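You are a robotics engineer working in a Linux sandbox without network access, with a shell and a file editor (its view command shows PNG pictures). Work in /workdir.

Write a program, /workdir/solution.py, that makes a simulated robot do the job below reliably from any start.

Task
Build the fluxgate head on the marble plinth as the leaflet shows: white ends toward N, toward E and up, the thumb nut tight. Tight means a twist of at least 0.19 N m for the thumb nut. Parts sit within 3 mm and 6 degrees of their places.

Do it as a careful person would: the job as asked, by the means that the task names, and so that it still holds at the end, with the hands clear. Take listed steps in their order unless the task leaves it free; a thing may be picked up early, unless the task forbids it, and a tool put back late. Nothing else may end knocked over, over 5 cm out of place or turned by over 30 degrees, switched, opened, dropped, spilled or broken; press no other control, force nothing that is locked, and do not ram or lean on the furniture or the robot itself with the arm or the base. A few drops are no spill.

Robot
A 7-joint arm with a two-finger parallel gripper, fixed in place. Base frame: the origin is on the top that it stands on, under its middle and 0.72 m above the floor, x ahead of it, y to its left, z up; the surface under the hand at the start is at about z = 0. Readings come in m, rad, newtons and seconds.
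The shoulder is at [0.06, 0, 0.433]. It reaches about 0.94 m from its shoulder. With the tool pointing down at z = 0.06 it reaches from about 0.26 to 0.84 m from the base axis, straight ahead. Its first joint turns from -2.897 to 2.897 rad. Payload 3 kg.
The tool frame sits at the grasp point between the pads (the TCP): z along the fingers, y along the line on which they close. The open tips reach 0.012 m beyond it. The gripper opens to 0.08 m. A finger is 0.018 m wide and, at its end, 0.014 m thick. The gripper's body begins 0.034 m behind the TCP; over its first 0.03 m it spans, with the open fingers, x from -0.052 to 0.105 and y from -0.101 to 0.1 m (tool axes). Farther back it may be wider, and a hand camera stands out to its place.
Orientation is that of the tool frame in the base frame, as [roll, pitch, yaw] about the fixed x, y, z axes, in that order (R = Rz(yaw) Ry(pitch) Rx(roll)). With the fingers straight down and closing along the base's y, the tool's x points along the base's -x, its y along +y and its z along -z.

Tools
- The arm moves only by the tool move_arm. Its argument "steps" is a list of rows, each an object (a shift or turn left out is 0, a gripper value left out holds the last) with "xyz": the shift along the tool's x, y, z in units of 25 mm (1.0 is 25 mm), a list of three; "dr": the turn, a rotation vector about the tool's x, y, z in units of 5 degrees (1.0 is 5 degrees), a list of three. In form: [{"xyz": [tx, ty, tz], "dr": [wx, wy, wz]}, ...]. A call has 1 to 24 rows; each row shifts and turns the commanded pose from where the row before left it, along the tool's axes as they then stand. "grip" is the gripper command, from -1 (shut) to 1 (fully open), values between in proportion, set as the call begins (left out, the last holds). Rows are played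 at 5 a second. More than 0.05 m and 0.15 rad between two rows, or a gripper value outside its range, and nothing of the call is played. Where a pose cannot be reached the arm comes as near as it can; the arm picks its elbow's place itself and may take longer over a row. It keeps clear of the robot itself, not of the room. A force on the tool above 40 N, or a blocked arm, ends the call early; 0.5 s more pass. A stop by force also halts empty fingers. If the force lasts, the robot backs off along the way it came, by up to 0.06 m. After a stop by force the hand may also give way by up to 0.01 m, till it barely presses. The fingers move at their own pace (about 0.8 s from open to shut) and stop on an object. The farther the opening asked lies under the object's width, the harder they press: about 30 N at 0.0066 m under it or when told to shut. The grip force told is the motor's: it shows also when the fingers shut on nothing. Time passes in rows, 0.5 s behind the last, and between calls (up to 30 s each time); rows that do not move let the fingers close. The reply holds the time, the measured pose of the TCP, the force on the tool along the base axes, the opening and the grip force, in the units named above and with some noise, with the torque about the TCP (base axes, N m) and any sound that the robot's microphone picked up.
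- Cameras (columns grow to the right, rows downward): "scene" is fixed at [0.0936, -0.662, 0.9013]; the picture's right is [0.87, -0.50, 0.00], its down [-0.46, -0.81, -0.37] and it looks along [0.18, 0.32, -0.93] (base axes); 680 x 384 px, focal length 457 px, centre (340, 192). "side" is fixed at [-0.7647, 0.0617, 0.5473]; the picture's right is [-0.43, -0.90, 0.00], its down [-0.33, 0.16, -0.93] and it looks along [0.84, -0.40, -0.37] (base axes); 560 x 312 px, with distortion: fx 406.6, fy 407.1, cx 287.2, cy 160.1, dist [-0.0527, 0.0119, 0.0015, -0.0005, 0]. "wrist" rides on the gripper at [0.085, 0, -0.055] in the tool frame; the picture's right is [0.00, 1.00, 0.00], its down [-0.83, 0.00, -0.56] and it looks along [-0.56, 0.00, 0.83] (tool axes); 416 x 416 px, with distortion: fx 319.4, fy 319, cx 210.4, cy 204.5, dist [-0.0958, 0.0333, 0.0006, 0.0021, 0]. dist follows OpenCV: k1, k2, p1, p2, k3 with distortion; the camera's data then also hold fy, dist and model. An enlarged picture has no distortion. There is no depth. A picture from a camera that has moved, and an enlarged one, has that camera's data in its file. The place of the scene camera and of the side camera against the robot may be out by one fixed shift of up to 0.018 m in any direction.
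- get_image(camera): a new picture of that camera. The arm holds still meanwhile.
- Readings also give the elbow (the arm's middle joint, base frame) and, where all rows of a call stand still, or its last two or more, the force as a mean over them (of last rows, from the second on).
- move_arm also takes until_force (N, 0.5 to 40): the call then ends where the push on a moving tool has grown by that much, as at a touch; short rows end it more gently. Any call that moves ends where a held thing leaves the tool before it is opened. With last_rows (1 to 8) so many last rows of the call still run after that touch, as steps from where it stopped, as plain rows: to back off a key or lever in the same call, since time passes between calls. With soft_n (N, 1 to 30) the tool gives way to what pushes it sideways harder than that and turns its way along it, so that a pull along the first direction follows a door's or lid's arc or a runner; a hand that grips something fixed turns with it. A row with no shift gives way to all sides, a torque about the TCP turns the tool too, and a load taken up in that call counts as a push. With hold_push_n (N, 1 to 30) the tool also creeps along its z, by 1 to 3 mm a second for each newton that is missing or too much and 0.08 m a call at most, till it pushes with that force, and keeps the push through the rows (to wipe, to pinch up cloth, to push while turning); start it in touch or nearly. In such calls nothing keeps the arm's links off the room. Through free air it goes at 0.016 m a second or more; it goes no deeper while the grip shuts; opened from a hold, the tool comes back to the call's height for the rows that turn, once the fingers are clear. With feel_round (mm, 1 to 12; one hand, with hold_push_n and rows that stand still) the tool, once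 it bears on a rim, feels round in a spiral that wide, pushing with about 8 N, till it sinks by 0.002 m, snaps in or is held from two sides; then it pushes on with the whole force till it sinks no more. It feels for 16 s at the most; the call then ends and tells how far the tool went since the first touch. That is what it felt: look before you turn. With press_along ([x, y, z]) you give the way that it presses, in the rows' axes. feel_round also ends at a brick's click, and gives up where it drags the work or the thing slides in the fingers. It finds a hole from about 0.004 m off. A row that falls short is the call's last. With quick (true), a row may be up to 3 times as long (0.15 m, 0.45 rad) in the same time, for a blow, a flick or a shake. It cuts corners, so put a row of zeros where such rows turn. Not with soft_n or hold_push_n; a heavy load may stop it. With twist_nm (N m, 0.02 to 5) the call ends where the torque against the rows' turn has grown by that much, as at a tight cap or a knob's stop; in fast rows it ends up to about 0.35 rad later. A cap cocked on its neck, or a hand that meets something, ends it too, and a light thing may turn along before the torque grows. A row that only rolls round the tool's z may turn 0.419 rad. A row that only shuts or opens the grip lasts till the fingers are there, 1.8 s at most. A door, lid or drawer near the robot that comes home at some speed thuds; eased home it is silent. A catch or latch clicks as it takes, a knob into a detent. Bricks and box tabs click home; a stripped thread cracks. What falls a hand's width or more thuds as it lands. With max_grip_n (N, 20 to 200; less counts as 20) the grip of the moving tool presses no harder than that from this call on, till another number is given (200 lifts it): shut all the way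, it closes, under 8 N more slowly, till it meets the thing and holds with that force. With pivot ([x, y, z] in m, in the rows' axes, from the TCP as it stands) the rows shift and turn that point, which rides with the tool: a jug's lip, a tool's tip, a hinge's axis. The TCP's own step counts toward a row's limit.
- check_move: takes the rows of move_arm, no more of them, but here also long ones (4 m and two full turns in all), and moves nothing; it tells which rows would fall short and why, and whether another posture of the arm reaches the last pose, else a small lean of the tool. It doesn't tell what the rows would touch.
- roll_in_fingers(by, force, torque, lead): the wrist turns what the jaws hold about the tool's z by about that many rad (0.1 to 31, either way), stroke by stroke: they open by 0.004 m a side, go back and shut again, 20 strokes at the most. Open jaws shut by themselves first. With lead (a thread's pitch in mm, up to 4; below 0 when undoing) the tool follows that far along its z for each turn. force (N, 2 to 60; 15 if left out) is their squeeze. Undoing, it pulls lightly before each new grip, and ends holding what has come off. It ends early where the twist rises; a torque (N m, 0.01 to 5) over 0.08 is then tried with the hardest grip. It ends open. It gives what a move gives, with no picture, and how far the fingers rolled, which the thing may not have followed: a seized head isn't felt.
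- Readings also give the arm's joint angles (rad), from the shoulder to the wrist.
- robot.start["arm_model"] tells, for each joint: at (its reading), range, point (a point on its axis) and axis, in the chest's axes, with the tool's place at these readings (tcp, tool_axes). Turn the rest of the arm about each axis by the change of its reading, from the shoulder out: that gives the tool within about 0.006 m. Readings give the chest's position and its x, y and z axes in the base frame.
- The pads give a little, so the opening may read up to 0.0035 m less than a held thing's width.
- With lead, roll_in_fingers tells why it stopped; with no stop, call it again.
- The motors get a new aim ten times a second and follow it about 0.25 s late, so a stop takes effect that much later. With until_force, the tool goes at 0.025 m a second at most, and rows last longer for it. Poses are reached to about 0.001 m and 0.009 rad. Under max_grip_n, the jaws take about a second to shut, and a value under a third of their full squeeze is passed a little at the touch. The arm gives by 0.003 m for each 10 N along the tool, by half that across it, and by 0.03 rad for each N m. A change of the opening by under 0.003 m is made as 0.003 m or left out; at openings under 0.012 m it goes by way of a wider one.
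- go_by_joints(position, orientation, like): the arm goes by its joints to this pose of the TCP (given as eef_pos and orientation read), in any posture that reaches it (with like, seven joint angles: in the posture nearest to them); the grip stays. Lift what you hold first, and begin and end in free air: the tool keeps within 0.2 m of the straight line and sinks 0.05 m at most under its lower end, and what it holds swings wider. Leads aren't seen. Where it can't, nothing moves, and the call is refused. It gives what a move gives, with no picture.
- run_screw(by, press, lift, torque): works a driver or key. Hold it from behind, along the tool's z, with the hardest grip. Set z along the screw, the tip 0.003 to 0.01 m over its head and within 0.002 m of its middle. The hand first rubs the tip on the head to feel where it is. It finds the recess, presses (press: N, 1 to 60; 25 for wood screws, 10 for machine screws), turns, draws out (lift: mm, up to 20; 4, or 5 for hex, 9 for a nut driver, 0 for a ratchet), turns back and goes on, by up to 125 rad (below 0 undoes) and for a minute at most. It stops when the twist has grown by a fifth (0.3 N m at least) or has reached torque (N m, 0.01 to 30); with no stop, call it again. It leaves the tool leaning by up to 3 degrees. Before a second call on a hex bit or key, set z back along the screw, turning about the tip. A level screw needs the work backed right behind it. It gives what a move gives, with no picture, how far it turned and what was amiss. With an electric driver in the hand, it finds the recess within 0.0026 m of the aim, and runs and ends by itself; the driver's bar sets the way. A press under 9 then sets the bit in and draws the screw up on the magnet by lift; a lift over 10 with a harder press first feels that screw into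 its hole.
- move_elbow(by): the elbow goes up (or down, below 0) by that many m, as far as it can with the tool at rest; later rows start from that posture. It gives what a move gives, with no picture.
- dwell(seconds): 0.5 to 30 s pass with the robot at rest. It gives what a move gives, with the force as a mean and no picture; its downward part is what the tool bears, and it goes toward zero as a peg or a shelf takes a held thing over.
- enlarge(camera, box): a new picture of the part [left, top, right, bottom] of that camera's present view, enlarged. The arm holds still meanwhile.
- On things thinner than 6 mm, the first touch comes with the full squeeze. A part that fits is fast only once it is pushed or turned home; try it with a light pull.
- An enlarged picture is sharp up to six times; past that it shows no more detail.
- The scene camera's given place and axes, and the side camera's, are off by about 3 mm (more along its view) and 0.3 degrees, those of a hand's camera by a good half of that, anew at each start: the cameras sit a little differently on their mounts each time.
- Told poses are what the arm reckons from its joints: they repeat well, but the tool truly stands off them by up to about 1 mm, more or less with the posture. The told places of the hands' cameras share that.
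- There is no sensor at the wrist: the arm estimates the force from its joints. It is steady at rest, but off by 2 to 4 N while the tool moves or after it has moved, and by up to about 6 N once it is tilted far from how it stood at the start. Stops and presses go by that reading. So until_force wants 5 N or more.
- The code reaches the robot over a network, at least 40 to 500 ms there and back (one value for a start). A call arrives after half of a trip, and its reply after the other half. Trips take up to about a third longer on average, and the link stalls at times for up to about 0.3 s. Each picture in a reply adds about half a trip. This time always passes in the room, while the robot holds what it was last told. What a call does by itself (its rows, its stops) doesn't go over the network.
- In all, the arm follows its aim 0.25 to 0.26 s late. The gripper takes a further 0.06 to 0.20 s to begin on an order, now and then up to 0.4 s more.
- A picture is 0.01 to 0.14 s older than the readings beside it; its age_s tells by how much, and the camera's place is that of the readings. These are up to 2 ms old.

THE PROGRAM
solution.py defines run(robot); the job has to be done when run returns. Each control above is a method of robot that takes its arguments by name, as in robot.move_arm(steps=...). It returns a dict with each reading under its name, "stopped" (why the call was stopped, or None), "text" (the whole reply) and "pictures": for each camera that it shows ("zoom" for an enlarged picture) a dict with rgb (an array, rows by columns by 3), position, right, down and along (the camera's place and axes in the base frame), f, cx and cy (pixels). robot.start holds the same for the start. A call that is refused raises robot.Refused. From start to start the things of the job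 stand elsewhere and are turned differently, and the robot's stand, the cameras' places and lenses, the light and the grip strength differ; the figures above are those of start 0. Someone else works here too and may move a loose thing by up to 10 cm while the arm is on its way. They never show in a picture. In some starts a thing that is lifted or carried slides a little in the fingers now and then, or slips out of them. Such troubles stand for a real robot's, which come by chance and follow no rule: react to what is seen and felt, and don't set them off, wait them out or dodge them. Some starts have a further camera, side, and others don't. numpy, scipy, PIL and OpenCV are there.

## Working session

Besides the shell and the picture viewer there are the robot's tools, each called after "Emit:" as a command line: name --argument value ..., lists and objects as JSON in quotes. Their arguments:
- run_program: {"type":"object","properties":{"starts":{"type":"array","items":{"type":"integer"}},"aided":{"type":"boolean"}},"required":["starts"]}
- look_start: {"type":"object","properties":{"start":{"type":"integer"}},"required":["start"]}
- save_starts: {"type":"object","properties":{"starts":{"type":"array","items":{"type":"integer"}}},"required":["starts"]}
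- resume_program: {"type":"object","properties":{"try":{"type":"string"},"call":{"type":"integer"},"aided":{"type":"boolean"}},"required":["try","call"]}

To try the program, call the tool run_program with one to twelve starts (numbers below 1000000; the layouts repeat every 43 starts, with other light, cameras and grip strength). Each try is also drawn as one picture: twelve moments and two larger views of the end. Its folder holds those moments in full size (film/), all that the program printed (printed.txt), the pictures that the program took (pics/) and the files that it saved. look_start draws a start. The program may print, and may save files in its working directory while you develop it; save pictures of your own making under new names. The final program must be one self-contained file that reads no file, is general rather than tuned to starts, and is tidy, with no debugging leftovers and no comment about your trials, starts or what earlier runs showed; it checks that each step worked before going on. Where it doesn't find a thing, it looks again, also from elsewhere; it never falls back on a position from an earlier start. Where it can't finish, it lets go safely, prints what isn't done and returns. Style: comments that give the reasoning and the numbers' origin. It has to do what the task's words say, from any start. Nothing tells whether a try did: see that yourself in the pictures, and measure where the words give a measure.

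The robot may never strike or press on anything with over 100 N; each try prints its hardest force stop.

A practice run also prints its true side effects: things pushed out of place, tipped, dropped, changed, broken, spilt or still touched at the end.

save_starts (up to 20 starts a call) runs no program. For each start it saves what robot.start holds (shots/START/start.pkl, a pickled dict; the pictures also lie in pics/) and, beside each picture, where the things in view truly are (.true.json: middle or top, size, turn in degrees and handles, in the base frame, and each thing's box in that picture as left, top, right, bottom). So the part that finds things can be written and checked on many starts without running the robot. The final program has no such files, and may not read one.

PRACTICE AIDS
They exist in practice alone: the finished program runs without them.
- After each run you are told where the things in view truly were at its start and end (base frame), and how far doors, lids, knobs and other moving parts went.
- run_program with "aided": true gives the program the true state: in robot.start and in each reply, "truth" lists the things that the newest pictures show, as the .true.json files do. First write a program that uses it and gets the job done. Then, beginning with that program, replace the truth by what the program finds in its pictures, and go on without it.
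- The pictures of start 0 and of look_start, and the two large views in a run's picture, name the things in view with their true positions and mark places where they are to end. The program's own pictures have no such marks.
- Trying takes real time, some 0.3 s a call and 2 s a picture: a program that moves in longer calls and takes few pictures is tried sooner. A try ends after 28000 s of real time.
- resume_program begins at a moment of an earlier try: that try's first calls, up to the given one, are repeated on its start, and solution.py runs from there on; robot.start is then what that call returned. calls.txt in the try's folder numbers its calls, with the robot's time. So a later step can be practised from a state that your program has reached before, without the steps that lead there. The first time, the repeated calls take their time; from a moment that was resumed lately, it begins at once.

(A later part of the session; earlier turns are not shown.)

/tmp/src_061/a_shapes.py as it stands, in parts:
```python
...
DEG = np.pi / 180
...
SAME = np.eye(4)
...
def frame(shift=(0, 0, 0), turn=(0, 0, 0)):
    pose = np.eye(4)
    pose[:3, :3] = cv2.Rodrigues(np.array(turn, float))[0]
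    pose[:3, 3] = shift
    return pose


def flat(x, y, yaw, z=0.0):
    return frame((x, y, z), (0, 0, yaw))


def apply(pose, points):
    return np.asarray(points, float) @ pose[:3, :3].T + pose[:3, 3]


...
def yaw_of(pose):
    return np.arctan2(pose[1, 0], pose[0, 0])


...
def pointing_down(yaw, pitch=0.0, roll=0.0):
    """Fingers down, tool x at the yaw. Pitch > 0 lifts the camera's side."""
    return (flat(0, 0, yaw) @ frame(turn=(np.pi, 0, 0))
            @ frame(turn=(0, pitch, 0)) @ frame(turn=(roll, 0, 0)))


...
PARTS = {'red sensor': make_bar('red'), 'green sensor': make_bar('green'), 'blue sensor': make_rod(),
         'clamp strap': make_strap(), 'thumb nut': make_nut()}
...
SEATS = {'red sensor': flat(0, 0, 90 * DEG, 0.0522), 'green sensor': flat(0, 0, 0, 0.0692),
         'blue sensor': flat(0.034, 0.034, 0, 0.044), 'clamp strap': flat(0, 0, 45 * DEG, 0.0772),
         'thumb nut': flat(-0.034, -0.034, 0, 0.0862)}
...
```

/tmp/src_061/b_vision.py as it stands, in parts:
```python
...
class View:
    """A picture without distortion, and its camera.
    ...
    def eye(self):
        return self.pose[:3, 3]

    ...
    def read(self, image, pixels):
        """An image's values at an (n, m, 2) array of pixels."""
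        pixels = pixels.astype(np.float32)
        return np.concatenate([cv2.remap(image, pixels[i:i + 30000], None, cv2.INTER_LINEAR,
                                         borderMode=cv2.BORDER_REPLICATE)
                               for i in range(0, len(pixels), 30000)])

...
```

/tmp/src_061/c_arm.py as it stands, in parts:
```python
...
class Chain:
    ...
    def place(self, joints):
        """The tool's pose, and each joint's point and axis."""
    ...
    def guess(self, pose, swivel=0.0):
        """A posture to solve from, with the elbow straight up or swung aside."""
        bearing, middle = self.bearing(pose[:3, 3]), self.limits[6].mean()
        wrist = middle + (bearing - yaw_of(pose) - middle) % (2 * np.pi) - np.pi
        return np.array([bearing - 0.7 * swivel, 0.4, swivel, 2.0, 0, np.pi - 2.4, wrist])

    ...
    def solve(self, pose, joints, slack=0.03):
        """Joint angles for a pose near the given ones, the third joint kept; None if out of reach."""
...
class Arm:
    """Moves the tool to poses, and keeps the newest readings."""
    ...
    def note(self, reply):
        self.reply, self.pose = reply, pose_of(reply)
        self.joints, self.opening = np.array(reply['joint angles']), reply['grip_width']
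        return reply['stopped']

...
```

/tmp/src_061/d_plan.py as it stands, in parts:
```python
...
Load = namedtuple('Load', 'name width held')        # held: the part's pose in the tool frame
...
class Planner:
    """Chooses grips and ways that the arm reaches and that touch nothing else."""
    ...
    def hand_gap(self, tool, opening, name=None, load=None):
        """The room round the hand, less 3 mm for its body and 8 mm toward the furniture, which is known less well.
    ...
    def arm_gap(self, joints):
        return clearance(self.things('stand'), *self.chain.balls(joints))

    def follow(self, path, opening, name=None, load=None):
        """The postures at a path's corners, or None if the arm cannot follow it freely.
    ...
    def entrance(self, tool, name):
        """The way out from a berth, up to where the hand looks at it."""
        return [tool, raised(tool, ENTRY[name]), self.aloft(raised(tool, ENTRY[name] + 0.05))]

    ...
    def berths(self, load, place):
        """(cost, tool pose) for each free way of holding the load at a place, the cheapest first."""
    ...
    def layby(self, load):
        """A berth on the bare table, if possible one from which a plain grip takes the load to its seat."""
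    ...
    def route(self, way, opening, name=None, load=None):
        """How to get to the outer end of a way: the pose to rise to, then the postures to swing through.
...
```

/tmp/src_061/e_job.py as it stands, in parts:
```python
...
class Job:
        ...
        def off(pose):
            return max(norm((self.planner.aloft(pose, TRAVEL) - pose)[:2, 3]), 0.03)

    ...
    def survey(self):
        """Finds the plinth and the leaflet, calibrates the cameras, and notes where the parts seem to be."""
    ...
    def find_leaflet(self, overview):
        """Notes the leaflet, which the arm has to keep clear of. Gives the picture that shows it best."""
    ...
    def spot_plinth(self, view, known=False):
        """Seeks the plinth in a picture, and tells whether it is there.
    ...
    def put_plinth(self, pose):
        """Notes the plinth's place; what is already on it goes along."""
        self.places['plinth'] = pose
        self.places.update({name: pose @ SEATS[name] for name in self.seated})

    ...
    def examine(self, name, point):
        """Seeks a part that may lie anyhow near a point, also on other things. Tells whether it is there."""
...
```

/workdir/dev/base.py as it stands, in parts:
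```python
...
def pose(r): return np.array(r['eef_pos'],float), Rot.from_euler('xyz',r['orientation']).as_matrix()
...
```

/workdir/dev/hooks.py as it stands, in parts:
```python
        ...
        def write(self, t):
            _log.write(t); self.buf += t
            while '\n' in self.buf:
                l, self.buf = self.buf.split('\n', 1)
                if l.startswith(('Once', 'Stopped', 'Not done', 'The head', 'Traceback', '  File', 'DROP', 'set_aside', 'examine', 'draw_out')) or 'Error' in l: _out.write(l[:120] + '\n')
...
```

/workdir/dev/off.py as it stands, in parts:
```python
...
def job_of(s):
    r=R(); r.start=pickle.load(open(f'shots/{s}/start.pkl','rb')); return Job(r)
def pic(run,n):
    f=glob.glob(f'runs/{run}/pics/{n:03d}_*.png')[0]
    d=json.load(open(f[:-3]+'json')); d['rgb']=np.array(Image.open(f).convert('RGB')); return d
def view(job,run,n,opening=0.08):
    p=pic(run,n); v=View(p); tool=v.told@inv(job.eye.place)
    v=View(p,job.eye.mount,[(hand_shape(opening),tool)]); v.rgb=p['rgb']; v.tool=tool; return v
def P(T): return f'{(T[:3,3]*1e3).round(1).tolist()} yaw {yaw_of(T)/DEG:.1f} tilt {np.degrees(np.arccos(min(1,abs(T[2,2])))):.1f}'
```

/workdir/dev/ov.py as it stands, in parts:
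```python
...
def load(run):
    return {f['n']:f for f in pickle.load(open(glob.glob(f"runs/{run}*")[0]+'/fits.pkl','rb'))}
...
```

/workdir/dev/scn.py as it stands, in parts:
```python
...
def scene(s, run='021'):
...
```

```bash
cd /workdir && cat dev/off.py; cat dev/hooks.py; cat build.sh; cat /tmp/mk287.py; ls; ls -d */062* 2>/dev/null
```

```text
"""offline replay of a run from its saved pictures"""
import sys,pickle,glob,time,json; sys.path[:0]=['dev','.']
exec(open('dev/ov.py').read().split("if __name__")[0])
from PIL import Image
class R:
    class Refused(Exception): pass
def job_of(s):
    r=R(); r.start=pickle.load(open(f'shots/{s}/start.pkl','rb')); return Job(r)
def pic(run,n):
    f=glob.glob(f'runs/{run}/pics/{n:03d}_*.png')[0]
    d=json.load(open(f[:-3]+'json')); d['rgb']=np.array(Image.open(f).convert('RGB')); return d
def view(job,run,n,opening=0.08):
    p=pic(run,n); v=View(p); tool=v.told@inv(job.eye.place)
    v=View(p,job.eye.mount,[(hand_shape(opening),tool)]); v.rgb=p['rgb']; v.tool=tool; return v
def P(T): return f'{(T[:3,3]*1e3).round(1).tolist()} yaw {yaw_of(T)/DEG:.1f} tilt {np.degrees(np.arccos(min(1,abs(T[2,2])))):.1f}'


# ================================================================ development hooks
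import pickle as _pickle, time as _time, traceback as _tb
from PIL import Image as _Image
_n = [0]; _T0 = _time.time(); _fits = []; _job = [None]
_names = {id(v): k for k, v in SHAPES.items()}
def _p(T): return f'{(T[:3,3]*1e3).round(1).tolist()} yaw {yaw_of(T)/DEG:.1f} tilt {np.degrees(np.arccos(min(1,abs(T[2,2])))):.1f}'
_View_init = View.__init__
def _vi(self, picture, *a, **k):
    _View_init(self, picture, *a, **k); self.picture = picture
View.__init__ = _vi
_fit = fit
def fit(views, shape, pose, others=(), *a, **k):
    r = _fit(views, shape, pose, others, *a, **k); _n[0] += 1
    nm = _names.get(id(shape))
    print(f'   fit#{_n[0]} {nm} share {r[1]:.2f} {_p(r[0])} d {((r[0]-pose)[:3,3]*1e3).round(1).tolist()}'
          + (f' mount {(r[2][:3,3]*1e3).round(2)} {(turn_of(r[2])/DEG).round(2)}' if r[2] is not None else ''))
    _fits.append(dict(n=_n[0], views=[(v.picture, v.pose, [(h[1], _job[0].arm.opening) for h in v.hand]) for v in views], name=nm, pose=pose,
                      others=[(_names.get(id(s)), p) for s, p in others], a=a, k=k, result=r))
    return r
def _trace(cls, name, show=lambda s, a, r: ''):
    f = getattr(cls, name)
    def g(self, *a, **k):
        try: r = f(self, *a, **k)
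        except Setback as e:
            if not getattr(e, 'told', 0): print(f'!! {name}: {e}'); e.told = 1
            raise
        print(f'{name} {show(self, a, r)}'); return r
    setattr(cls, name, g)
_st = lambda s: f"t={s.reply['t']} {_p(s.pose)} F={s.reply['contact_force']} w={s.opening} {(s.reply['stopped'] or '')[:110]}{' HEARD ' + str(s.reply['heard']) if s.reply.get('heard') else ''}"
_trace(Arm, 'play', lambda s, a, r: f"err {((s.pose-a[0][-1])[:3,3]*1e3).round(1).tolist()} " + _st(s) + (' SOUND ' + str(s.reply.get('sound')) if s.reply.get('sound') else ''))
_trace(Arm, 'swing', lambda s, a, r: f"dq {np.abs(s.joints-a[0]).max():.2f} q {s.joints.round(1).tolist()} " + _st(s))
_trace(Arm, 'open_to', lambda s, a, r: f"{a[0]:.3f} f={s.reply['finger_force']} " + _st(s))
_trace(Arm, 'feel_round', lambda s, a, r: _st(s))
_trace(Arm, 'roll', lambda s, a, r: f"by {a[0]:.1f} rolled {s.reply.get('fingers rolled')} strokes {s.reply.get('strokes')} " + _st(s))
_trace(Job, 'lower', lambda s, a, r: f'=== {r} h {(s.arm.pose[2,3]-a[0][2,3])*1e3:.1f}')
_trace(Job, 'thread', lambda s, a, r: f'=== {r}')
_trace(Arm, 'can_follow', lambda s, a, r: str(r))
_trace(Planner, 'choose', lambda s, a, r: a[0] + (f' cost {r.cost:.1f} {_p(r.tool)} x {inv(r.held)[0,3]*1e3:.0f} o {r.opening}' if r else ' NONE'))
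_trace(Job, 'sight_load', lambda s, a, r: f"held {(s.load.held[:3,3]*1e3).round(2).tolist()} x {s.load.held[:3,0].round(3).tolist()} z {s.load.held[:3,2].round(3).tolist()}")
_trace(Job, 'match', lambda s, a, r: f"{a[0]} {_p(s.places[a[0]]) if r else None}")
_trace(Job, 'candidates', lambda s, a, r: a[0] + ' ' + ' '.join(f'{c[0]:.2f}@{(c[1][:3,3]*1e3).round().astype(int).tolist()}' for c in r[:3]))
for _m in ('draw_out', 'survey', 'examine', 'seems_home', 'spot_plinth', 'pick', 'seat', 'tighten', 'set_aside', 'find', 'install'):
    _trace(Job, _m, lambda s, a, r: f"=== {a[0] if a and isinstance(a[0], str) else ''} {r if r is not None else ''} real {_time.time()-_T0:.0f}s")
_Job_init = Job.__init__
def _ji(self, robot): _Job_init(self, robot); _job[0] = self
Job.__init__ = _ji
_run = run
def run(robot):
    import sys as _sys, io as _io
    _out = _sys.stdout; _log = open('trace.txt', 'w')
    class _Tee:
        buf = ''
        def write(self, t):
            _log.write(t); self.buf += t
            while '\n' in self.buf:
                l, self.buf = self.buf.split('\n', 1)
                if l.startswith(('Once', 'Stopped', 'Not done', 'The head', 'Traceback', '  File', 'DROP', 'set_aside', 'examine', 'draw_out')) or 'Error' in l: _out.write(l[:120] + '\n')
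        def flush(self): _log.flush()
    _sys.stdout = _Tee()
    try: _run(robot)
    except Exception: print(_tb.format_exc())
    finally: _pickle.dump(_fits, open('fits.pkl', 'wb')); _log.close(); _sys.stdout = _out; print(f'real {_time.time()-_T0:.0f}s')
_nudge = Arm.nudge
def _nd(self, t):
    r = _nudge(self, t); print(f'nudge {r:.2f} {self.reply["stopped"] or ""}'); return r
Arm.nudge = _nd
_note0 = Arm.note; _worst = [1, None]
def _nt0(self, reply):
    r = _note0(self, reply); j = _job[0]
    if j is not None and 'wall' in j.places:
        g = clearance(j.planner.only('wall'), *[a[:18] for a in self.chain.balls(self.joints)], cap=1)
        g = clearance(j.planner.only('wall'), np.array([reply['elbow']]), 0.1, cap=1)
        print(f'      q {self.joints.round(2).tolist()} elbowgap {g:.3f}')
        if g < _worst[0]: _worst[:] = g, (reply['t'], self.joints.round(2).tolist())
    return r
Arm.note = _nt0
_run1 = run
def run(robot):
    _run1(robot); print(f'elbow gap {_worst[0]:.3f} at {_worst[1]}')
_route = Planner.route
def _rt(self, way, opening, name=None, load=None):
    try: return _route(self, way, opening, name, load)
    except Setback:
        _pickle.dump((dict(self.places), self.arm.pose, self.arm.joints, way, opening, name, load and tuple(load)), open(f'route{_n[0]}.pkl', 'wb')); print('no route', _n[0]); raise
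Planner.route = _rt
#!/bin/sh
# build.sh [dev files...]: concatenates the sources into solution.py
cd /workdir && cat src/*.py "$@" > solution.py && python -c "import solution"
exec(open('dev/off.py').read())
import base64,zlib
pl,mount=pickle.load(open('/tmp/s287.pkl','rb')); st=pickle.load(open('shots/287/start.pkl','rb'))
sc=View(st['pictures']['scene']); smount=inv(sc.told)@frame((.0053,.010,0))@sc.told
for p in st['pictures'].values(): p['rgb']=np.zeros_like(p['rgb'])
data={'a':dict(start=st,places=pl,seated=list(PARTS)[:3],mount=mount,smount=smount,lost=False,at=np.zeros(3))}
src=open('dev/mkresume.py').read(); exec(src[src.index("open('dev/resume.py','w')"):])
build.sh
dev
pics
runs
sheet.py
shots
solution.py
src
start0
runs/062_start377
runs/062_start378
runs/062_start379
runs/062_start380
runs/062_start381
runs/062_start382
runs/062_start383
runs/062_start384
runs/062_start385
runs/062_start386
```

```bash
cd /workdir && cat runs/062_start386/calls.txt | cut -c1-260; ls runs/062_start386 runs/062_start386/pics; cat runs/062_start386/printed.txt | cut -c1-300; cat shots/386/pics/*scene.true.json | python -c "
import sys,json
d=json.load(sys.stdin)
for t in (d if isinstance(d,list) else d.get('things',d)): print(str(t)[:200])"; grep -n "WALL\b\|^LEAFLET\|^STAND\|^TABLE" -A2 src/a_shapes.py | head -50
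```

```text
1 2.7 s go_by_joints
2 4.8 s go_by_joints
3 5.0 s get_image
4 9.8 s go_by_joints
5 11.9 s go_by_joints
6 13.0 s dwell
7 13.1 s enlarge
8 16.5 s go_by_joints
9 17.7 s dwell
10 17.8 s enlarge
11 23.7 s go_by_joints
12 24.8 s dwell
13 24.9 s enlarge
14 26.7 s dwell
15 27.7 s move_arm
runs/062_start386:
calls.txt
film
film.png
pics
printed.txt
solution.py

runs/062_start386/pics:
000_scene.json
000_scene.png
000_side.json
000_side.png
000_wrist.json
000_wrist.png
003_scene.json
003_scene.png
008_zoom.json
008_zoom.png
012_zoom.json
012_zoom.png
016_zoom.json
016_zoom.png
Stopped: there is no free way for the arm.
Not done: red sensor, green sensor, blue sensor, clamp strap, thumb nut.
{'name': 'marble plinth', 'centre': [0.098, -0.525, 0.05], 'size': [0.156, 0.156, 0.099], 'yaw': -86.0, 'tilt': 0, 'foot_top_z': [0.0, 0.099], 'box': [258, 140, 341, 222]}
{'name': 'fluxgate sensor', 'centre': [-0.044, -0.338, 0.008], 'size': [0.096, 0.016, 0.016], 'yaw': -127.0, 'tilt': 0, 'foot_top_z': [0.0, 0.016], 'box': [215, 128, 231, 164]}
{'name': 'fluxgate sensor', 'centre': [0.272, -0.454, 0.008], 'size': [0.096, 0.016, 0.016], 'yaw': 110.0, 'tilt': 0, 'foot_top_z': [0.0, 0.016], 'box': [332, 119, 362, 147]}
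{'name': 'fluxgate sensor', 'centre': [0.325, -0.542, 0.043], 'size': [0.016, 0.016, 0.076], 'yaw': -69.0, 'tilt': 0, 'foot_top_z': [0.005, 0.081], 'box': [377, 138, 386, 153]}
{'name': 'clamp strap', 'centre': [0.193, -0.744, 0.019], 'size': [0.122, 0.03, 0.009], 'yaw': 49.0, 'tilt': 0, 'foot_top_z': [0.014, 0.023], 'box': [363, 216, 382, 264]}
{'name': 'thumb nut', 'centre': [0.254, -0.624, 0.007], 'size': [0.026, 0.026, 0.013], 'yaw': -10.0, 'tilt': 0, 'foot_top_z': [0.0, 0.013], 'box': [366, 184, 376, 194]}
{'name': 'leaflet', 'centre': [0.439, -0.347, 0.133], 'size': [0.42, 0.193, 0.265], 'yaw': -46.0, 'tilt': 0, 'foot_top_z': [0.0, 0.265], 'box': [301, 0, 494, 130]}
{'name': 'sensor block', 'centre': [0.325, -0.542, 0.01], 'size': [0.044, 0.044, 0.02], 'yaw': -69.0, 'tilt': 0, 'foot_top_z': [0.0, 0.02], 'box': [371, 142, 388, 160]}
330:LEAFLET = make_leaflet()
331-# The wall runs along the table's back, no nearer than the leaflet's foot.
332:WALL = Shape([(box((-1500, 1500), (115, 400), (0, 1500)), 'table')])
333-# The arm's plate, its foot and first link, and the post behind them.
334:STAND = Shape([(box((-190, 152), (-152, 152), (68, 102)), 'robot'), (lathe((115, 0), (115, 68)), 'robot'),
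335-               (lathe((105, 102), (75, 240), x=50), 'robot'), (lathe((75, 240), (85, 450), x=60), 'robot'),
336-               (lathe((40, 102), (40, 1000), x=-160, y=110), 'robot')])
337:TABLE = Shape([(box((-2000, 2000), (-2000, 2000), (-300, 0)), 'table')])
338-
339-# Where each part belongs, in the plinth's frame.
```

View /workdir/runs/062_start386/pics/003_scene.png

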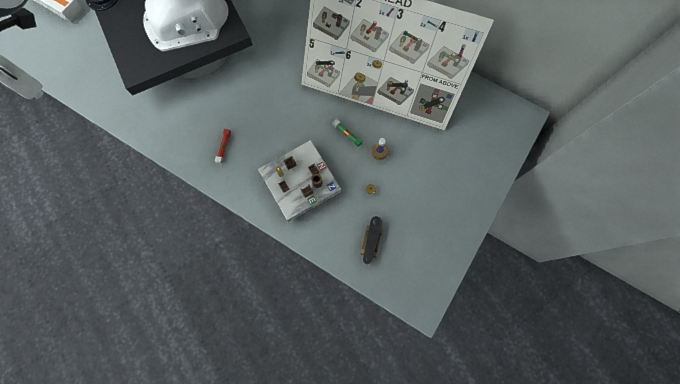

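```bash
cd /workdir && cat > /tmp/r386.py <<'E'
exec(open('dev/off.py').read())
job=job_of(386); run='062_start386'
job.spot_plinth(View(job.robot.start['pictures']['scene'])); print(P(job.places['plinth']))
sc=View(pic(run,3)); job.spot_plinth(sc); job.outlooks=lambda p:[]
job.find_leaflet(sc); print('leaflet',P(job.places['leaflet']))
print('base in leaflet frame',apply(inv(job.places['leaflet']),job.arm.chain.shoulder))
v=view(job,run,16); print(P(v.tool))
pl=job.planner; ch=job.arm.chain
q=pl.follow([v.tool],0.08)[0]; print(q.round(2)); job.arm.pose=v.tool; job.arm.joints=q
bearing=ch.bearing(job.places['plinth'][:3,3]); print(bearing/DEG)
for b in (-150,-140,-130,-120):
    goal=flat(*ch.shoulder[:2], b*DEG)@frame((0.42,0,0.34))@pointing_down(np.pi)
    j=ch.solve(goal,ch.guess(goal)); print(b, None if j is None else j.round(2), pl.hand_gap(goal,0.08), pl.arm_gap(j), pl.follow([goal],0.08) is not None)
    print([round(min(pl.hand_gap(ch.place(x)[0],0.08),pl.arm_gap(x)),3) for x in np.linspace(q,j,25)[1:]])
    try: print(pl.route([goal],0.08)[1])
    except Setback as e: print(e)
E
python /tmp/r386.py
```

```text
[89.1, -531.3, -0.0] yaw -85.9 tilt 0.0
leaflet [435.3, -358.4, 0.0] yaw -48.0 tilt 0.0
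base in leaflet frame [-0.51762092 -0.03924333  0.4328    ]
[47.6, -540.1, 185.2] yaw -167.0 tilt 0.2
[-1.59  0.4   0.    2.25  0.01  0.49 -1.83]
-86.8461645790398
-150 [-2.62 -0.25  0.    2.61 -0.    0.79  0.  ] 0.05 -0.0024645711480079796 False
[0.05, 0.05, 0.05, 0.05, 0.05, 0.05, 0.05, 0.05, 0.05, 0.05, 0.05, 0.05, 0.05, 0.05, 0.05, 0.05, 0.05, np.float64(0.046), np.float64(0.038), np.float64(0.029), np.float64(0.021), np.float64(0.013), np.float64(0.005), np.float64(-0.002)]
there is no free way for the arm
-140 [-2.44 -0.25  0.    2.61 -0.    0.79  0.  ] 0.05 -0.004136195681974306 False
[0.05, 0.05, 0.05, 0.05, 0.05, 0.05, 0.05, 0.05, 0.05, 0.05, 0.05, 0.05, 0.05, 0.05, 0.05, 0.05, 0.05, np.float64(0.047), np.float64(0.038), np.float64(0.03), np.float64(0.021), np.float64(0.013), np.float64(0.004), np.float64(-0.004)]
there is no free way for the arm
-130 [-2.27 -0.25  0.    2.61 -0.    0.79  0.  ] 0.05 -0.003426298039104006 True
[0.05, 0.05, 0.05, 0.05, 0.05, 0.05, 0.05, 0.05, 0.05, 0.05, 0.05, 0.05, 0.05, 0.05, 0.05, 0.05, 0.05, np.float64(0.048), np.float64(0.039), np.float64(0.031), np.float64(0.022), np.float64(0.014), np.float64(0.005), np.float64(-0.003)]
[array([-1.87522779, -0.27206597, -0.4       ,  2.60356778, -0.14731018,
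        0.79553338,  0.11005089])]
-120 [-2.09 -0.25  0.    2.61 -0.    0.79  0.  ] 0.05 -0.00035644810005051875 True
[0.05, 0.05, 0.05, 0.05, 0.05, 0.05, 0.05, 0.05, 0.05, 0.05, 0.05, 0.05, 0.05, 0.05, 0.05, 0.05, 0.05, np.float64(0.049), np.float64(0.041), np.float64(0.033), np.float64(0.025), np.float64(0.016), np.float64(0.008), np.float64(-0.0)]
[array([-1.70069486, -0.27206597, -0.4       ,  2.60356778, -0.14731018,
        0.79553338,  0.11005089])]
```

```bash
cd /workdir && cat > /tmp/lf.py <<'E'
import json,glob,numpy as np,pickle
rows=[]
for d in glob.glob('shots/*'):
    s=int(d.split('/')[1]); f=glob.glob(d+'/pics/*scene.true.json')
    if not f: continue
    t=json.load(open(f[0])); t=t if isinstance(t,list) else t.get('things',t)
    L=[x for x in t if x['name']=='leaflet']; Pl=[x for x in t if x['name']=='marble plinth']
    if not L: rows.append((s%43,s,None)); continue
    c=np.array(L[0]['centre'][:2]); y=np.radians(L[0]['yaw']); R=np.array([[np.cos(y),np.sin(y)],[-np.sin(y),np.cos(y)]])
    cam=json.load(open(f[0].replace('.true','')))
    rows.append((s%43,s,(R@(np.array([.06,0])-c)).round(2).tolist(),L[0]['yaw'],round(np.degrees(np.arctan2(cam['right'][1],cam['right'][0]))), (R@(np.array(Pl[0]['centre'][:2])-c)).round(2).tolist() if Pl else None))
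rows.sort(key=lambda r:r[:2])
for r in rows: print(*r)
E
python /tmp/lf.py | awk '{printf "%s | ", $0; if (NR%3==0) print ""}'
```

```text
0 0 None | 1 1 [-0.61, -0.43] 3.0 -26 [-0.03, -0.4] | 1 44 None | 
2 2 [-0.31, -0.14] -44.0 -69 [0.05, -0.28] | 3 3 None | 3 89 None | 
4 4 None | 4 90 [-0.34, -0.24] -36.0 -72 [0.02, -0.35] | 5 5 None | 
6 6 [-0.42, -0.25] -1.0 -71 [-0.01, -0.29] | 6 49 [-0.42, -0.25] -1.0 -17 [-0.01, -0.29] | 7 7 None | 
8 8 [-0.47, -0.27] 68.0 16 [-0.09, -0.27] | 8 51 None | 9 9 None | 
10 10 [-0.35, -0.18] -33.0 -55 [0.0, -0.3] | 11 11 [-0.47, -0.36] 1.0 36 [0.04, -0.23] | 11 54 None | 
12 12 [-0.41, -0.39] 34.0 -46 [0.08, -0.23] | 13 13 [-0.36, -0.22] -55.0 -7 [0.1, -0.34] | 14 14 None | 
15 15 [-0.41, -0.45] -5.0 -21 [-0.01, -0.41] | 16 16 None | 17 17 [-0.4, -0.18] -38.0 4 [-0.08, -0.28] | 
17 146 None | 18 18 None | 18 61 None | 
19 19 [-0.31, -0.14] -29.0 -52 [0.08, -0.23] | 29 287 None | 40 255 [-0.31, -0.21] -43.0 -25 [0.17, -0.31] | 
40 384 [-0.31, -0.21] -43.0 -19 [0.17, -0.31] | 42 386 [-0.51, -0.03] -46.0 -27 [-0.11, -0.37] | 
```

```bash
cd /workdir && cat > /tmp/r386b.py <<'E'
exec(open('dev/off.py').read())
sc=View(pic('062_start386',3))
def g(u,v,z=0):
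    d=sc.pose[:3,:3]@np.array([(u-340)/sc.f,(v-192)/sc.f,1]); return (sc.eye+d*(z-sc.eye[2])/d[2])[:2]
a,b,c,d=g(549,113),g(472,69),g(432,337),g(42,92)
print(a,b,c,d, np.degrees(np.arctan2(*(a-b)[::-1])), np.degrees(np.arctan2(*(c-d)[::-1])))
t=(c-d)/norm(c-d); n=np.array([-t[1],t[0]]); print('back edge from shoulder',(a-[.06,0])@n, 'front',(c-[.06,0])@n)
E
python /tmp/r386b.py; ls -d runs/*start{42,85,128,171,214,257,300,343} 2>/dev/null; sed -n 285,312p runs/062_start384/calls.txt | cut -c1-200; cat runs/062_start384/printed.txt | cut -c1-400 | uniq -c
```

```text
[ 0.79168277 -0.65665224] [ 0.67522824 -0.44181913] [ 0.20507006 -1.01458072] [-0.44711969  0.0417465 ] -61.539217617326706 -58.30829466026006
back edge from shoulder 0.27760823381321653 front -0.40957018173378673
runs/055_start257
285 542.5 s go_by_joints
286 543.7 s dwell
287 544.0 s enlarge
288 545.8 s check_move
289 547.8 s move_arm
290 550.5 s move_arm
291 551.8 s dwell
292 552.0 s enlarge
293 553.3 s move_arm
294 555.6 s move_arm
295 557.4 s move_arm
296 558.9 s move_arm
297 560.7 s move_arm
298 561.9 s dwell
299 562.2 s enlarge
300 565.8 s move_arm
301 567.3 s dwell
302 570.2 s dwell
303 573.0 s dwell
304 575.9 s dwell
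305 578.7 s dwell
306 581.5 s dwell
307 584.3 s dwell
308 587.0 s dwell
309 589.8 s dwell
310 592.5 s dwell
311 595.3 s dwell
312 598.0 s dwell
      1 Once more: the arm did not get there: the held thing left the tool; the commanded pose is now the measured one.
      1 Once more: the hand did not get through: stopped in row 4: the held thing left the tool; the commanded pose is now the measured one.
     27 Once more: the arm did not get there: it found no way there; nothing moved.
      1 Stopped: the thumb nut could not be put in.
      1 Not done: thumb nut.
```

View /workdir/runs/062_start384/film.png

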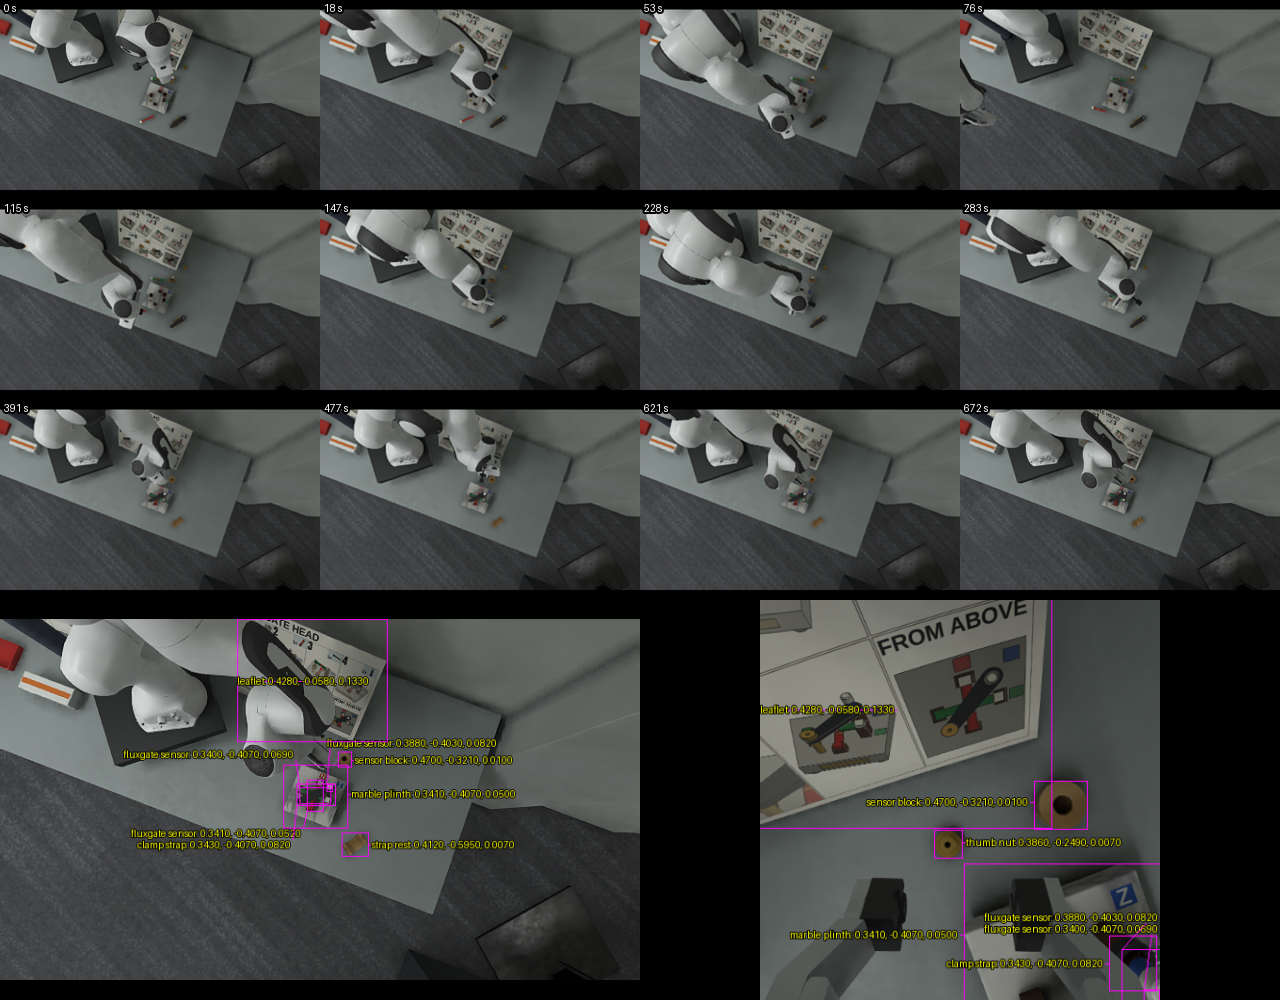

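```bash
cd /workdir && tail -12 runs/062_start384/calls.txt; cat > /tmp/probe.py <<'E'

def run(robot):
    import pickle
    st=robot.start
    print(st['text'][:900])
    print(list(st.keys()))
    pickle.dump({k:v for k,v in st.items() if k!='pictures'},open('st.pkl','wb'))
    q=np.array(st['joint angles'])
    for dz in (0,0.01,0.05):
        try:
            p=np.array(st['eef_pos'])+[0,0,dz]
            r=robot.go_by_joints(position=p.tolist(),orientation=st['orientation'],like=q.tolist()); print(dz,'ok',r['joint angles'])
        except robot.Refused as e: print(dz,e)
E
./build.sh /tmp/probe.py
```

```text
324 631.7 s dwell
325 634.6 s dwell
326 637.4 s dwell
327 640.2 s dwell
328 641.5 s dwell
329 644.2 s dwell
330 649.8 s move_arm
331 655.4 s move_arm
332 661.0 s move_arm
333 666.5 s move_arm
334 668.2 s move_arm
335 671.4 s move_arm
```

Emit:
resume_program --try "062_start384" --call 300

```text
start 384: the program ran to its end; ended at 569 s after 3 calls; force stops 0; side effects: fg nut is still touched; picture: runs/064_start384/film.png
truly, at the start (base frame, m): marble plinth middle [0.341, -0.407, 0.05], turned -40.0 degrees; fluxgate sensor middle [0.229, -0.512, 0.008], turned -176.0 degrees; fluxgate sensor middle [0.382, -0.289, 0.008], turned 153.0 degrees; fluxgate sensor middle [0.47, -0.321, 0.043], turned -39.0 degrees; clamp strap middle [0.413, -0.594, 0.019], turned 15.0 degrees; thumb nut middle [0.578, -0.272, 0.007], turned -139.0 degrees; sensor block middle [0.47, -0.321, 0.01], turned -39.0 degrees; leaflet middle [0.428, -0.058, 0.133], turned -43.0 degrees; strap rest middle [0.411, -0.594, 0.007], turned 15.0 degrees
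truly, at the end (base frame, m): marble plinth middle [0.341, -0.407, 0.05], turned -40.0 degrees; fluxgate sensor middle [0.341, -0.407, 0.052], turned 50.0 degrees; fluxgate sensor middle [0.34, -0.407, 0.069], turned -40.0 degrees; fluxgate sensor middle [0.388, -0.403, 0.082], turned -48.0 degrees; clamp strap middle [0.343, -0.407, 0.082], turned 5.0 degrees; thumb nut middle [0.397, -0.258, 0.201], turned -134.0 degrees; sensor block middle [0.47, -0.321, 0.01], turned -39.0 degrees; leaflet middle [0.428, -0.058, 0.133], turned -43.0 degrees; strap rest middle [0.412, -0.595, 0.007], turned 15.0 degrees
t: 565.8
eef_pos: [0.3959, -0.2579, 0.1602]
orientation: [-3.14, -0.615, 0.52]
contact_force: [-1.5, 0.7, -3.1]
ft_torque: [0.05, -0.5, -0.23]
grip_width: 0.0244
finger_force: 35.6
joint angles: [-0.733, 0.279, -0.021, 2.555, 1.415, 0.599, 0.546]
elbow: [0.1821, -0.113, 0.7141]
joints allow a turn about the tool's z of: [1.396, -4.189]
chest position: [0.0001, 0.0001, 0.433]
chest axes: [[1.0, 0.0, 0.0], [0.0, 1.0, 0.0], [0.0, 0.0, 1.0]]
['stopped', 'text', 't', 'eef_pos', 'orientation', 'contact_force', 'ft_torque', 'grip_width', 'finger_force', 'joint angles', 'elbow', "joints allow a turn about the tool's z of", 'chest position', 'chest axes', 'pictures', 'arm_model']
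0 ok [-0.733, 0.279, -0.021, 2.555, 1.417, 0.599, 0.543]
0.01 ok [-0.73, 0.248, -0.024, 2.569, 1.389, 0.602, 0.576]
0.05 ok [-0.719, 0.119, -0.044, 2.615, 1.269, 0.623, 0.714]
```

```bash
cd /workdir && cat > /tmp/probe.py <<'E'

def run(robot):
    st=robot.start
    arm=Arm(robot)
    print(arm.chain.at.round(2), arm.chain.limits.round(2).tolist())
    places={'table':SAME,'stand':SAME,'plinth':flat(.341,-.407,-40*DEG),'leaflet':flat(.428,-.058,-43*DEG),'wall':flat(.428,-.058,-43*DEG),'block':flat(.47,-.321,0),'rest':flat(.412,-.595,15*DEG)}
    for n in list(PARTS)[:4]: places[n]=places['plinth']@SEATS[n]
    if np.abs(arm.chain.at-arm.joints).max()>0.01:
        arm.chain.tool=SAME; arm.chain.tool=inv(arm.chain.place(arm.joints)[0])@arm.pose
    pl=Planner(arm,places)
    nut=frame(arm.pose[:3,3]+[0.001,0,-0.0157])
    load=Load('thumb nut',0.0258,inv(arm.pose)@nut)
    tool=pl.layby(load); print('layby',tool[:3,3].round(3),yaw_of(tool)/DEG)
    way=pl.entrance(tool,'thumb nut')
    up,postures,last=pl.route(way,load.width,'thumb nut',load)
    print(up[:3,3].round(3),[p.round(2).tolist() for p in postures],last.round(2).tolist())
    q0=arm.joints; q1=postures[0]
    legs = np.linspace(q0, q1, int(np.abs(q1 - q0)[:6].max()) + 2)[1:]
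    print(legs.round(2))
    def go(q):
        end=arm.chain.place(q)[0]
        try:
            arm.note(robot.go_by_joints(position=end[:3, 3].tolist(), like=q.tolist(),orientation=Rotation.from_matrix(end[:3, :3]).as_euler('xyz').tolist())); print('ok',arm.joints,end[:3,3].round(3)); return True
        except robot.Refused as e: print(e,q.round(2),end[:3,3].round(3))
    for f in (1,0.5,0.25,0.12):
        if go(q0+(legs[0]-q0)*f): break
    print([arm.chain.place(q)[0][:3,3].round(3).tolist() for q in np.linspace(q0,legs[0],6)])
    for l in legs: go(l)
E
./build.sh /tmp/probe.py
```

```text
(no output)
```

Emit:
resume_program --try "062_start384" --call 300

```text
start 384: the program ran to its end; ended at 577 s after 5 calls; force stops 0; side effects: fg nut is still touched; picture: runs/065_start384/film.png
truly, at the start (base frame, m): marble plinth middle [0.341, -0.407, 0.05], turned -40.0 degrees; fluxgate sensor middle [0.229, -0.512, 0.008], turned -176.0 degrees; fluxgate sensor middle [0.382, -0.289, 0.008], turned 153.0 degrees; fluxgate sensor middle [0.47, -0.321, 0.043], turned -39.0 degrees; clamp strap middle [0.413, -0.594, 0.019], turned 15.0 degrees; thumb nut middle [0.578, -0.272, 0.007], turned -139.0 degrees; sensor block middle [0.47, -0.321, 0.01], turned -39.0 degrees; leaflet middle [0.428, -0.058, 0.133], turned -43.0 degrees; strap rest middle [0.411, -0.594, 0.007], turned 15.0 degrees
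truly, at the end (base frame, m): marble plinth middle [0.341, -0.407, 0.05], turned -40.0 degrees; fluxgate sensor middle [0.341, -0.407, 0.052], turned 50.0 degrees; fluxgate sensor middle [0.34, -0.407, 0.069], turned -40.0 degrees; fluxgate sensor middle [0.388, -0.403, 0.082], turned -48.0 degrees; clamp strap middle [0.343, -0.407, 0.082], turned 5.0 degrees; thumb nut middle [0.401, -0.308, 0.151], turned 106.0 degrees; sensor block middle [0.47, -0.321, 0.01], turned -39.0 degrees; leaflet middle [0.428, -0.058, 0.133], turned -43.0 degrees; strap rest middle [0.412, -0.595, 0.007], turned 15.0 degrees
[-0.71 -0.17  0.    2.56  0.    0.75 -0.71] [[-2.86, 2.86], [-1.73, 1.73], [-2.86, 2.86], [0.1, 3.04], [-2.86, 2.86], [-0.58, 3.12], [-3.65, 2.08]]
layby [ 0.402 -0.306  0.016] -90.20619465319722
[ 0.396 -0.258  0.16 ] [[-0.7, 0.32, 0.0, 2.49, -1.76, 0.46, -0.59]] [-0.69, 0.56, 0.0, 2.36, -1.95, 0.5, -0.35]
[[-0.72  0.29 -0.02  2.54  0.62  0.57  0.26]
 [-0.72  0.3  -0.01  2.52 -0.17  0.53 -0.02]
 [-0.71  0.31 -0.01  2.5  -0.96  0.5  -0.31]
 [-0.7   0.32  0.    2.49 -1.76  0.46 -0.59]]
ok [-0.691  0.291 -0.049  2.532  0.635  0.576  0.255] [ 0.374 -0.26   0.152]
[[0.396, -0.258, 0.16], [0.391, -0.256, 0.158], [0.387, -0.256, 0.156], [0.382, -0.256, 0.155], [0.378, -0.258, 0.153], [0.374, -0.26, 0.152]]
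ok [-0.691  0.291 -0.049  2.532  0.639  0.576  0.255] [ 0.374 -0.26   0.152]
ok [-0.679  0.302 -0.044  2.52  -0.152  0.529 -0.028] [ 0.367 -0.28   0.152]
ok [-0.677  0.311 -0.035  2.503 -0.937  0.492 -0.323] [ 0.38  -0.3    0.156]
ok [-0.66   0.323 -0.038  2.484 -1.744  0.456 -0.586] [ 0.402 -0.306  0.16 ]
```

```bash
cd /workdir && python - <<'E'
s=open('/tmp/probe.py').read()
s=s[:s.index("    tool=pl.layby")]+'''
    q0=arm.joints.copy(); p0=arm.pose.copy()
    def go(q,end=None):
        end=arm.chain.place(q)[0] if end is None else end
        try:
            arm.note(robot.go_by_joints(position=end[:3, 3].tolist(), like=q.tolist(),orientation=Rotation.from_matrix(end[:3, :3]).as_euler('xyz').tolist())); return True
        except robot.Refused as e: return False
    for spot in ((.402,-.306),(.33,-.27),(.25,-.33),(.5,-.42)):
      for cost,tool in pl.berths(load,flat(*spot,0)):
        try: up,postures,last=pl.route(pl.entrance(tool,'thumb nut'),load.width,'thumb nut',load)
        except Setback: continue
        q1=postures[0]
        leg = np.linspace(q0, q1, int(np.abs(q1 - q0)[:6].max()) + 2)[1]
        ok=go(leg)
        print(spot,round(cost,1),ok,leg.round(2).tolist(),arm.chain.place(leg)[0][:3,3].round(3).tolist(), 'low',round(min(arm.chain.place(q)[0][2,3] for q in np.linspace(q0,leg,9)),3))
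        if ok: 
            if not go(q0,p0): print('no way back'); return
        else:
            for f in (0.5,0.25):
                if go(q0+(leg-q0)*f): print('   part ok',f, 'rest', go(leg)); go(q0,p0); break
'''
open('/tmp/probe.py','w').write(s)
E
./build.sh /tmp/probe.py
```

```text
(no output)
```

Emit:
resume_program --try "062_start384" --call 300

```text
start 384: the program ran to its end; ended at 655 s after 42 calls; force stops 0; side effects: none; picture: runs/066_start384/film.png
truly, at the start (base frame, m): marble plinth middle [0.341, -0.407, 0.05], turned -40.0 degrees; fluxgate sensor middle [0.229, -0.512, 0.008], turned -176.0 degrees; fluxgate sensor middle [0.382, -0.289, 0.008], turned 153.0 degrees; fluxgate sensor middle [0.47, -0.321, 0.043], turned -39.0 degrees; clamp strap middle [0.413, -0.594, 0.019], turned 15.0 degrees; thumb nut middle [0.578, -0.272, 0.007], turned -139.0 degrees; sensor block middle [0.47, -0.321, 0.01], turned -39.0 degrees; leaflet middle [0.428, -0.058, 0.133], turned -43.0 degrees; strap rest middle [0.411, -0.594, 0.007], turned 15.0 degrees
truly, at the end (base frame, m): marble plinth middle [0.341, -0.407, 0.05], turned -40.0 degrees; fluxgate sensor middle [0.341, -0.407, 0.052], turned 50.0 degrees; fluxgate sensor middle [0.34, -0.407, 0.069], turned -40.0 degrees; fluxgate sensor middle [0.388, -0.403, 0.082], turned -48.0 degrees; clamp strap middle [0.343, -0.407, 0.082], turned 5.0 degrees; thumb nut middle [0.38, -0.243, 0.007], turned -87.0 degrees; sensor block middle [0.47, -0.321, 0.01], turned -39.0 degrees; leaflet middle [0.428, -0.058, 0.133], turned -43.0 degrees; strap rest middle [0.412, -0.595, 0.007], turned 15.0 degrees
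[-0.71 -0.17  0.    2.56  0.    0.75 -0.71] [[-2.86, 2.86], [-1.73, 1.73], [-2.86, 2.86], [0.1, 3.04], [-2.86, 2.86], [-0.58, 3.12], [-3.65, 2.08]]
(0.402, -0.306) 0.1 True [-0.72, 0.29, -0.02, 2.54, 0.62, 0.57, 0.26] [0.374, -0.26, 0.152] low 0.152
(0.402, -0.306) 0.1 True [-0.7, 0.3, -0.01, 2.53, 0.46, 0.59, 0.16] [0.376, -0.253, 0.151] low 0.151
(0.402, -0.306) 0.1 True [-0.69, 0.3, -0.01, 2.51, 0.55, 0.62, 0.16] [0.385, -0.244, 0.151] low 0.151
(0.402, -0.306) 0.1 True [-0.68, 0.33, -0.01, 2.46, 0.7, 0.7, 0.2] [0.406, -0.235, 0.154] low 0.154
(0.402, -0.306) 0.1 True [-0.68, 0.31, -0.01, 2.49, 0.63, 0.66, 0.18] [0.395, -0.238, 0.152] low 0.152
(0.33, -0.27) 0.1 True [-0.74, 0.28, -0.02, 2.54, 0.52, 0.54, 0.29] [0.367, -0.27, 0.153] low 0.153
(0.33, -0.27) 0.1 True [-0.73, 0.27, -0.02, 2.56, 0.6, 0.57, 0.28] [0.364, -0.255, 0.152] low 0.152
(0.33, -0.27) 0.1 True [-0.72, 0.26, -0.02, 2.58, 0.66, 0.59, 0.29] [0.363, -0.243, 0.152] low 0.152
(0.33, -0.27) 0.1 True [-0.71, 0.26, -0.01, 2.59, 0.5, 0.61, 0.21] [0.358, -0.233, 0.151] low 0.151
(0.33, -0.27) 0.1 True [-0.7, 0.27, -0.01, 2.57, 0.59, 0.64, 0.21] [0.367, -0.228, 0.152] low 0.152
(0.25, -0.33) 0.0 True [-1.15, 0.22, 0.0, 2.65, 1.59, 0.55, 0.48] [0.252, -0.342, 0.16] low 0.16
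(0.5, -0.42) 0.0 True [-0.79, 0.58, -0.01, 1.98, 0.84, 1.01, 0.45] [0.512, -0.329, 0.173] low 0.16
(0.5, -0.42) 0.0 True [-0.77, 0.6, -0.01, 1.94, 0.78, 1.04, 0.37] [0.518, -0.323, 0.172] low 0.16
(0.5, -0.42) 0.1 True [-0.75, 0.61, -0.01, 1.93, 0.71, 1.06, 0.28] [0.52, -0.315, 0.17] low 0.16
(0.5, -0.42) 0.1 True [-0.73, 0.6, -0.01, 1.94, 0.65, 1.05, 0.2] [0.517, -0.307, 0.166] low 0.16
(0.5, -0.42) 0.1 True [-0.71, 0.59, -0.01, 1.97, 0.59, 1.02, 0.11] [0.509, -0.3, 0.162] low 0.16
(0.5, -0.42) 0.1 True [-0.69, 0.56, -0.01, 2.02, 0.52, 0.97, 0.04] [0.497, -0.294, 0.157] low 0.157
(0.5, -0.42) 0.1 True [-0.68, 0.53, -0.01, 2.08, 0.46, 0.9, -0.03] [0.483, -0.291, 0.153] low 0.153
(0.5, -0.42) 0.1 True [-0.7, 0.43, -0.01, 2.28, 0.73, 0.75, 0.13] [0.455, -0.274, 0.155] low 0.155
(0.5, -0.42) 0.1 True [-0.7, 0.41, -0.01, 2.32, 0.67, 0.7, 0.09] [0.441, -0.277, 0.153] low 0.153
(0.5, -0.42) 0.1 True [-0.71, 0.39, -0.01, 2.35, 0.61, 0.65, 0.07] [0.428, -0.283, 0.151] low 0.151
```

```bash
cd /workdir && ls runs/062_start384/pics/*.png | xargs -n1 basename | tr '\n' ' '; echo; head -30 runs/062_start384/calls.txt | awk '{printf "%s:%s ",$1,$4}'; echo;  sed -n 225,300p runs/062_start384/calls.txt | awk '{printf "%s:%s:%s ",$1,$2,$4}'
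```

```text
000_scene.png 000_side.png 000_wrist.png 004_scene.png 009_zoom.png 013_zoom.png 017_zoom.png 021_scene.png 028_zoom.png 034_zoom.png 043_zoom.png 052_scene.png 059_zoom.png 063_zoom.png 067_zoom.png 076_zoom.png 084_zoom.png 090_zoom.png 091_zoom.png 095_zoom.png 096_zoom.png 105_zoom.png 106_zoom.png 113_zoom.png 119_zoom.png 127_zoom.png 134_zoom.png 135_zoom.png 138_zoom.png 139_zoom.png 146_zoom.png 147_zoom.png 153_zoom.png 158_zoom.png 166_zoom.png 171_zoom.png 173_zoom.png 176_zoom.png 177_zoom.png 185_zoom.png 186_zoom.png 190_zoom.png 196_zoom.png 203_zoom.png 208_zoom.png 209_zoom.png 212_zoom.png 213_zoom.png 221_zoom.png 222_zoom.png 226_zoom.png 232_zoom.png 239_zoom.png 256_zoom.png 261_zoom.png 273_scene.png 278_zoom.png 281_zoom.png 285_zoom.png 292_zoom.png 300_zoom.png 317_zoom.png 320_zoom.png 324_zoom.png 329_zoom.png 334_zoom.png 342_zoom.png 
1:go_by_joints 2:go_by_joints 3:get_image 4:go_by_joints 5:go_by_joints 6:dwell 7:enlarge 8:go_by_joints 9:dwell 10:enlarge 11:go_by_joints 12:dwell 13:enlarge 14:go_by_joints 15:go_by_joints 16:get_image 17:go_by_joints 18:go_by_joints 19:go_by_joints 20:dwell 21:enlarge 22:check_move 23:move_arm 24:move_arm 25:dwell 26:enlarge 27:move_arm 28:move_arm 29:move_arm 30:move_arm 
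225:412.2:move_arm 226:414.7:move_arm 227:416.7:move_arm 228:418.3:move_arm 229:419.8:move_arm 230:421.1:dwell 231:422.6:move_arm 232:424.1:move_arm 233:426.5:go_by_joints 234:429.1:go_by_joints 235:429.3:get_image 236:433.5:move_arm 237:435.9:go_by_joints 238:438.2:go_by_joints 239:439.4:dwell 240:439.7:enlarge 241:443.3:go_by_joints 242:444.6:dwell 243:444.8:enlarge 244:450.9:go_by_joints 245:452.2:dwell 246:452.4:enlarge 247:462.2:go_by_joints 248:463.5:go_by_joints 249:463.7:check_move 250:465.7:move_arm 251:468.4:move_arm 252:469.6:dwell 253:469.9:enlarge 254:471.1:move_arm 255:473.7:move_arm 256:475.6:move_arm 257:477.2:move_arm 258:478.9:move_arm 259:480.2:dwell 260:480.4:enlarge 261:483.1:move_arm 262:485.3:go_by_joints 263:487.4:go_by_joints 264:489.5:go_by_joints 265:490.8:go_by_joints 266:496.4:move_arm 267:501.9:move_arm 268:503.4:move_arm 269:505.1:move_arm 270:507.3:move_arm 271:509.2:move_arm 272:510.6:move_arm 273:513.3:go_by_joints 274:515.9:go_by_joints 275:517.2:dwell 276:517.4:enlarge 277:521.0:go_by_joints 278:522.3:dwell 279:522.5:enlarge 280:528.6:go_by_joints 281:529.9:dwell 282:530.1:enlarge 283:538.5:go_by_joints 284:541.0:go_by_joints 285:542.5:go_by_joints 286:543.7:dwell 287:544.0:enlarge 288:545.8:check_move 289:547.8:move_arm 290:550.5:move_arm 291:551.8:dwell 292:552.0:enlarge 293:553.3:move_arm 294:555.6:move_arm 295:557.4:move_arm 296:558.9:move_arm 297:560.7:move_arm 298:561.9:dwell 299:562.2:enlarge 300:565.8:move_arm 
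```

```bash
cd /workdir && ./build.sh && cat > /tmp/r384.py <<'E'
exec(open('dev/off.py').read())
job=job_of(384); run='062_start384'
scenes=iter([4,21]); 
job.overviews=lambda scene=True: iter([View(pic(run,next(scenes)),job.scene_mount)]) if scene else iter([])
job.circle=lambda p:[view(job,run,n) for n in (9,13,17)]
job.survey(); print({k:P(v) for k,v in job.places.items()})
job.seated=list(PARTS)[:4]; job.put_plinth(job.places['plinth'])
job.arm.open_to=lambda o:None
job.circle=lambda p:[view(job,run,n) for n in (317,320,324)]
print(job.examine('thumb nut',np.array([.40,-.26,.01])), P(job.places['thumb nut']), job.places['thumb nut'][:3,2].round(2))
pickle.dump((job.places,job.eye.mount,job.scene_mount),open('/tmp/s384.pkl','wb'))
import cv2
cv2.imwrite('/tmp/m.png',np.hstack([cv2.resize(pic(run,n)['rgb'][:,:,::-1],(360,360)) for n in (292,329,334,342)]))
E
python /tmp/r384.py
```

```text
{'table': '[0.0, 0.0, 0.0] yaw 0.0 tilt 0.0', 'stand': '[0.0, 0.0, 0.0] yaw 0.0 tilt 0.0', 'plinth': '[341.4, -407.2, -0.1] yaw -40.1 tilt 0.0', 'leaflet': '[432.8, -53.8, 0.2] yaw -42.5 tilt 0.0', 'wall': '[432.8, -53.8, 0.2] yaw -42.5 tilt 0.0', 'red sensor': '[230.8, -511.9, 8.0] yaw -176.2 tilt 0.0', 'green sensor': '[382.3, -291.1, 8.0] yaw 152.5 tilt 0.0', 'blue sensor': '[469.4, -324.2, 5.0] yaw 0.0 tilt 0.0', 'block': '[469.4, -324.2, 0.0] yaw 0.0 tilt 0.0', 'clamp strap': '[412.9, -593.7, 14.0] yaw 15.0 tilt 0.0', 'rest': '[414.9, -593.2, 0.0] yaw 15.0 tilt 0.0', 'thumb nut': '[576.4, -272.2, 0.0] yaw 90.0 tilt 0.0'}
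True [424.9, -242.2, 13.4] yaw -177.9 tilt 3.6 [-0.06 -0.02 -1.  ]
```

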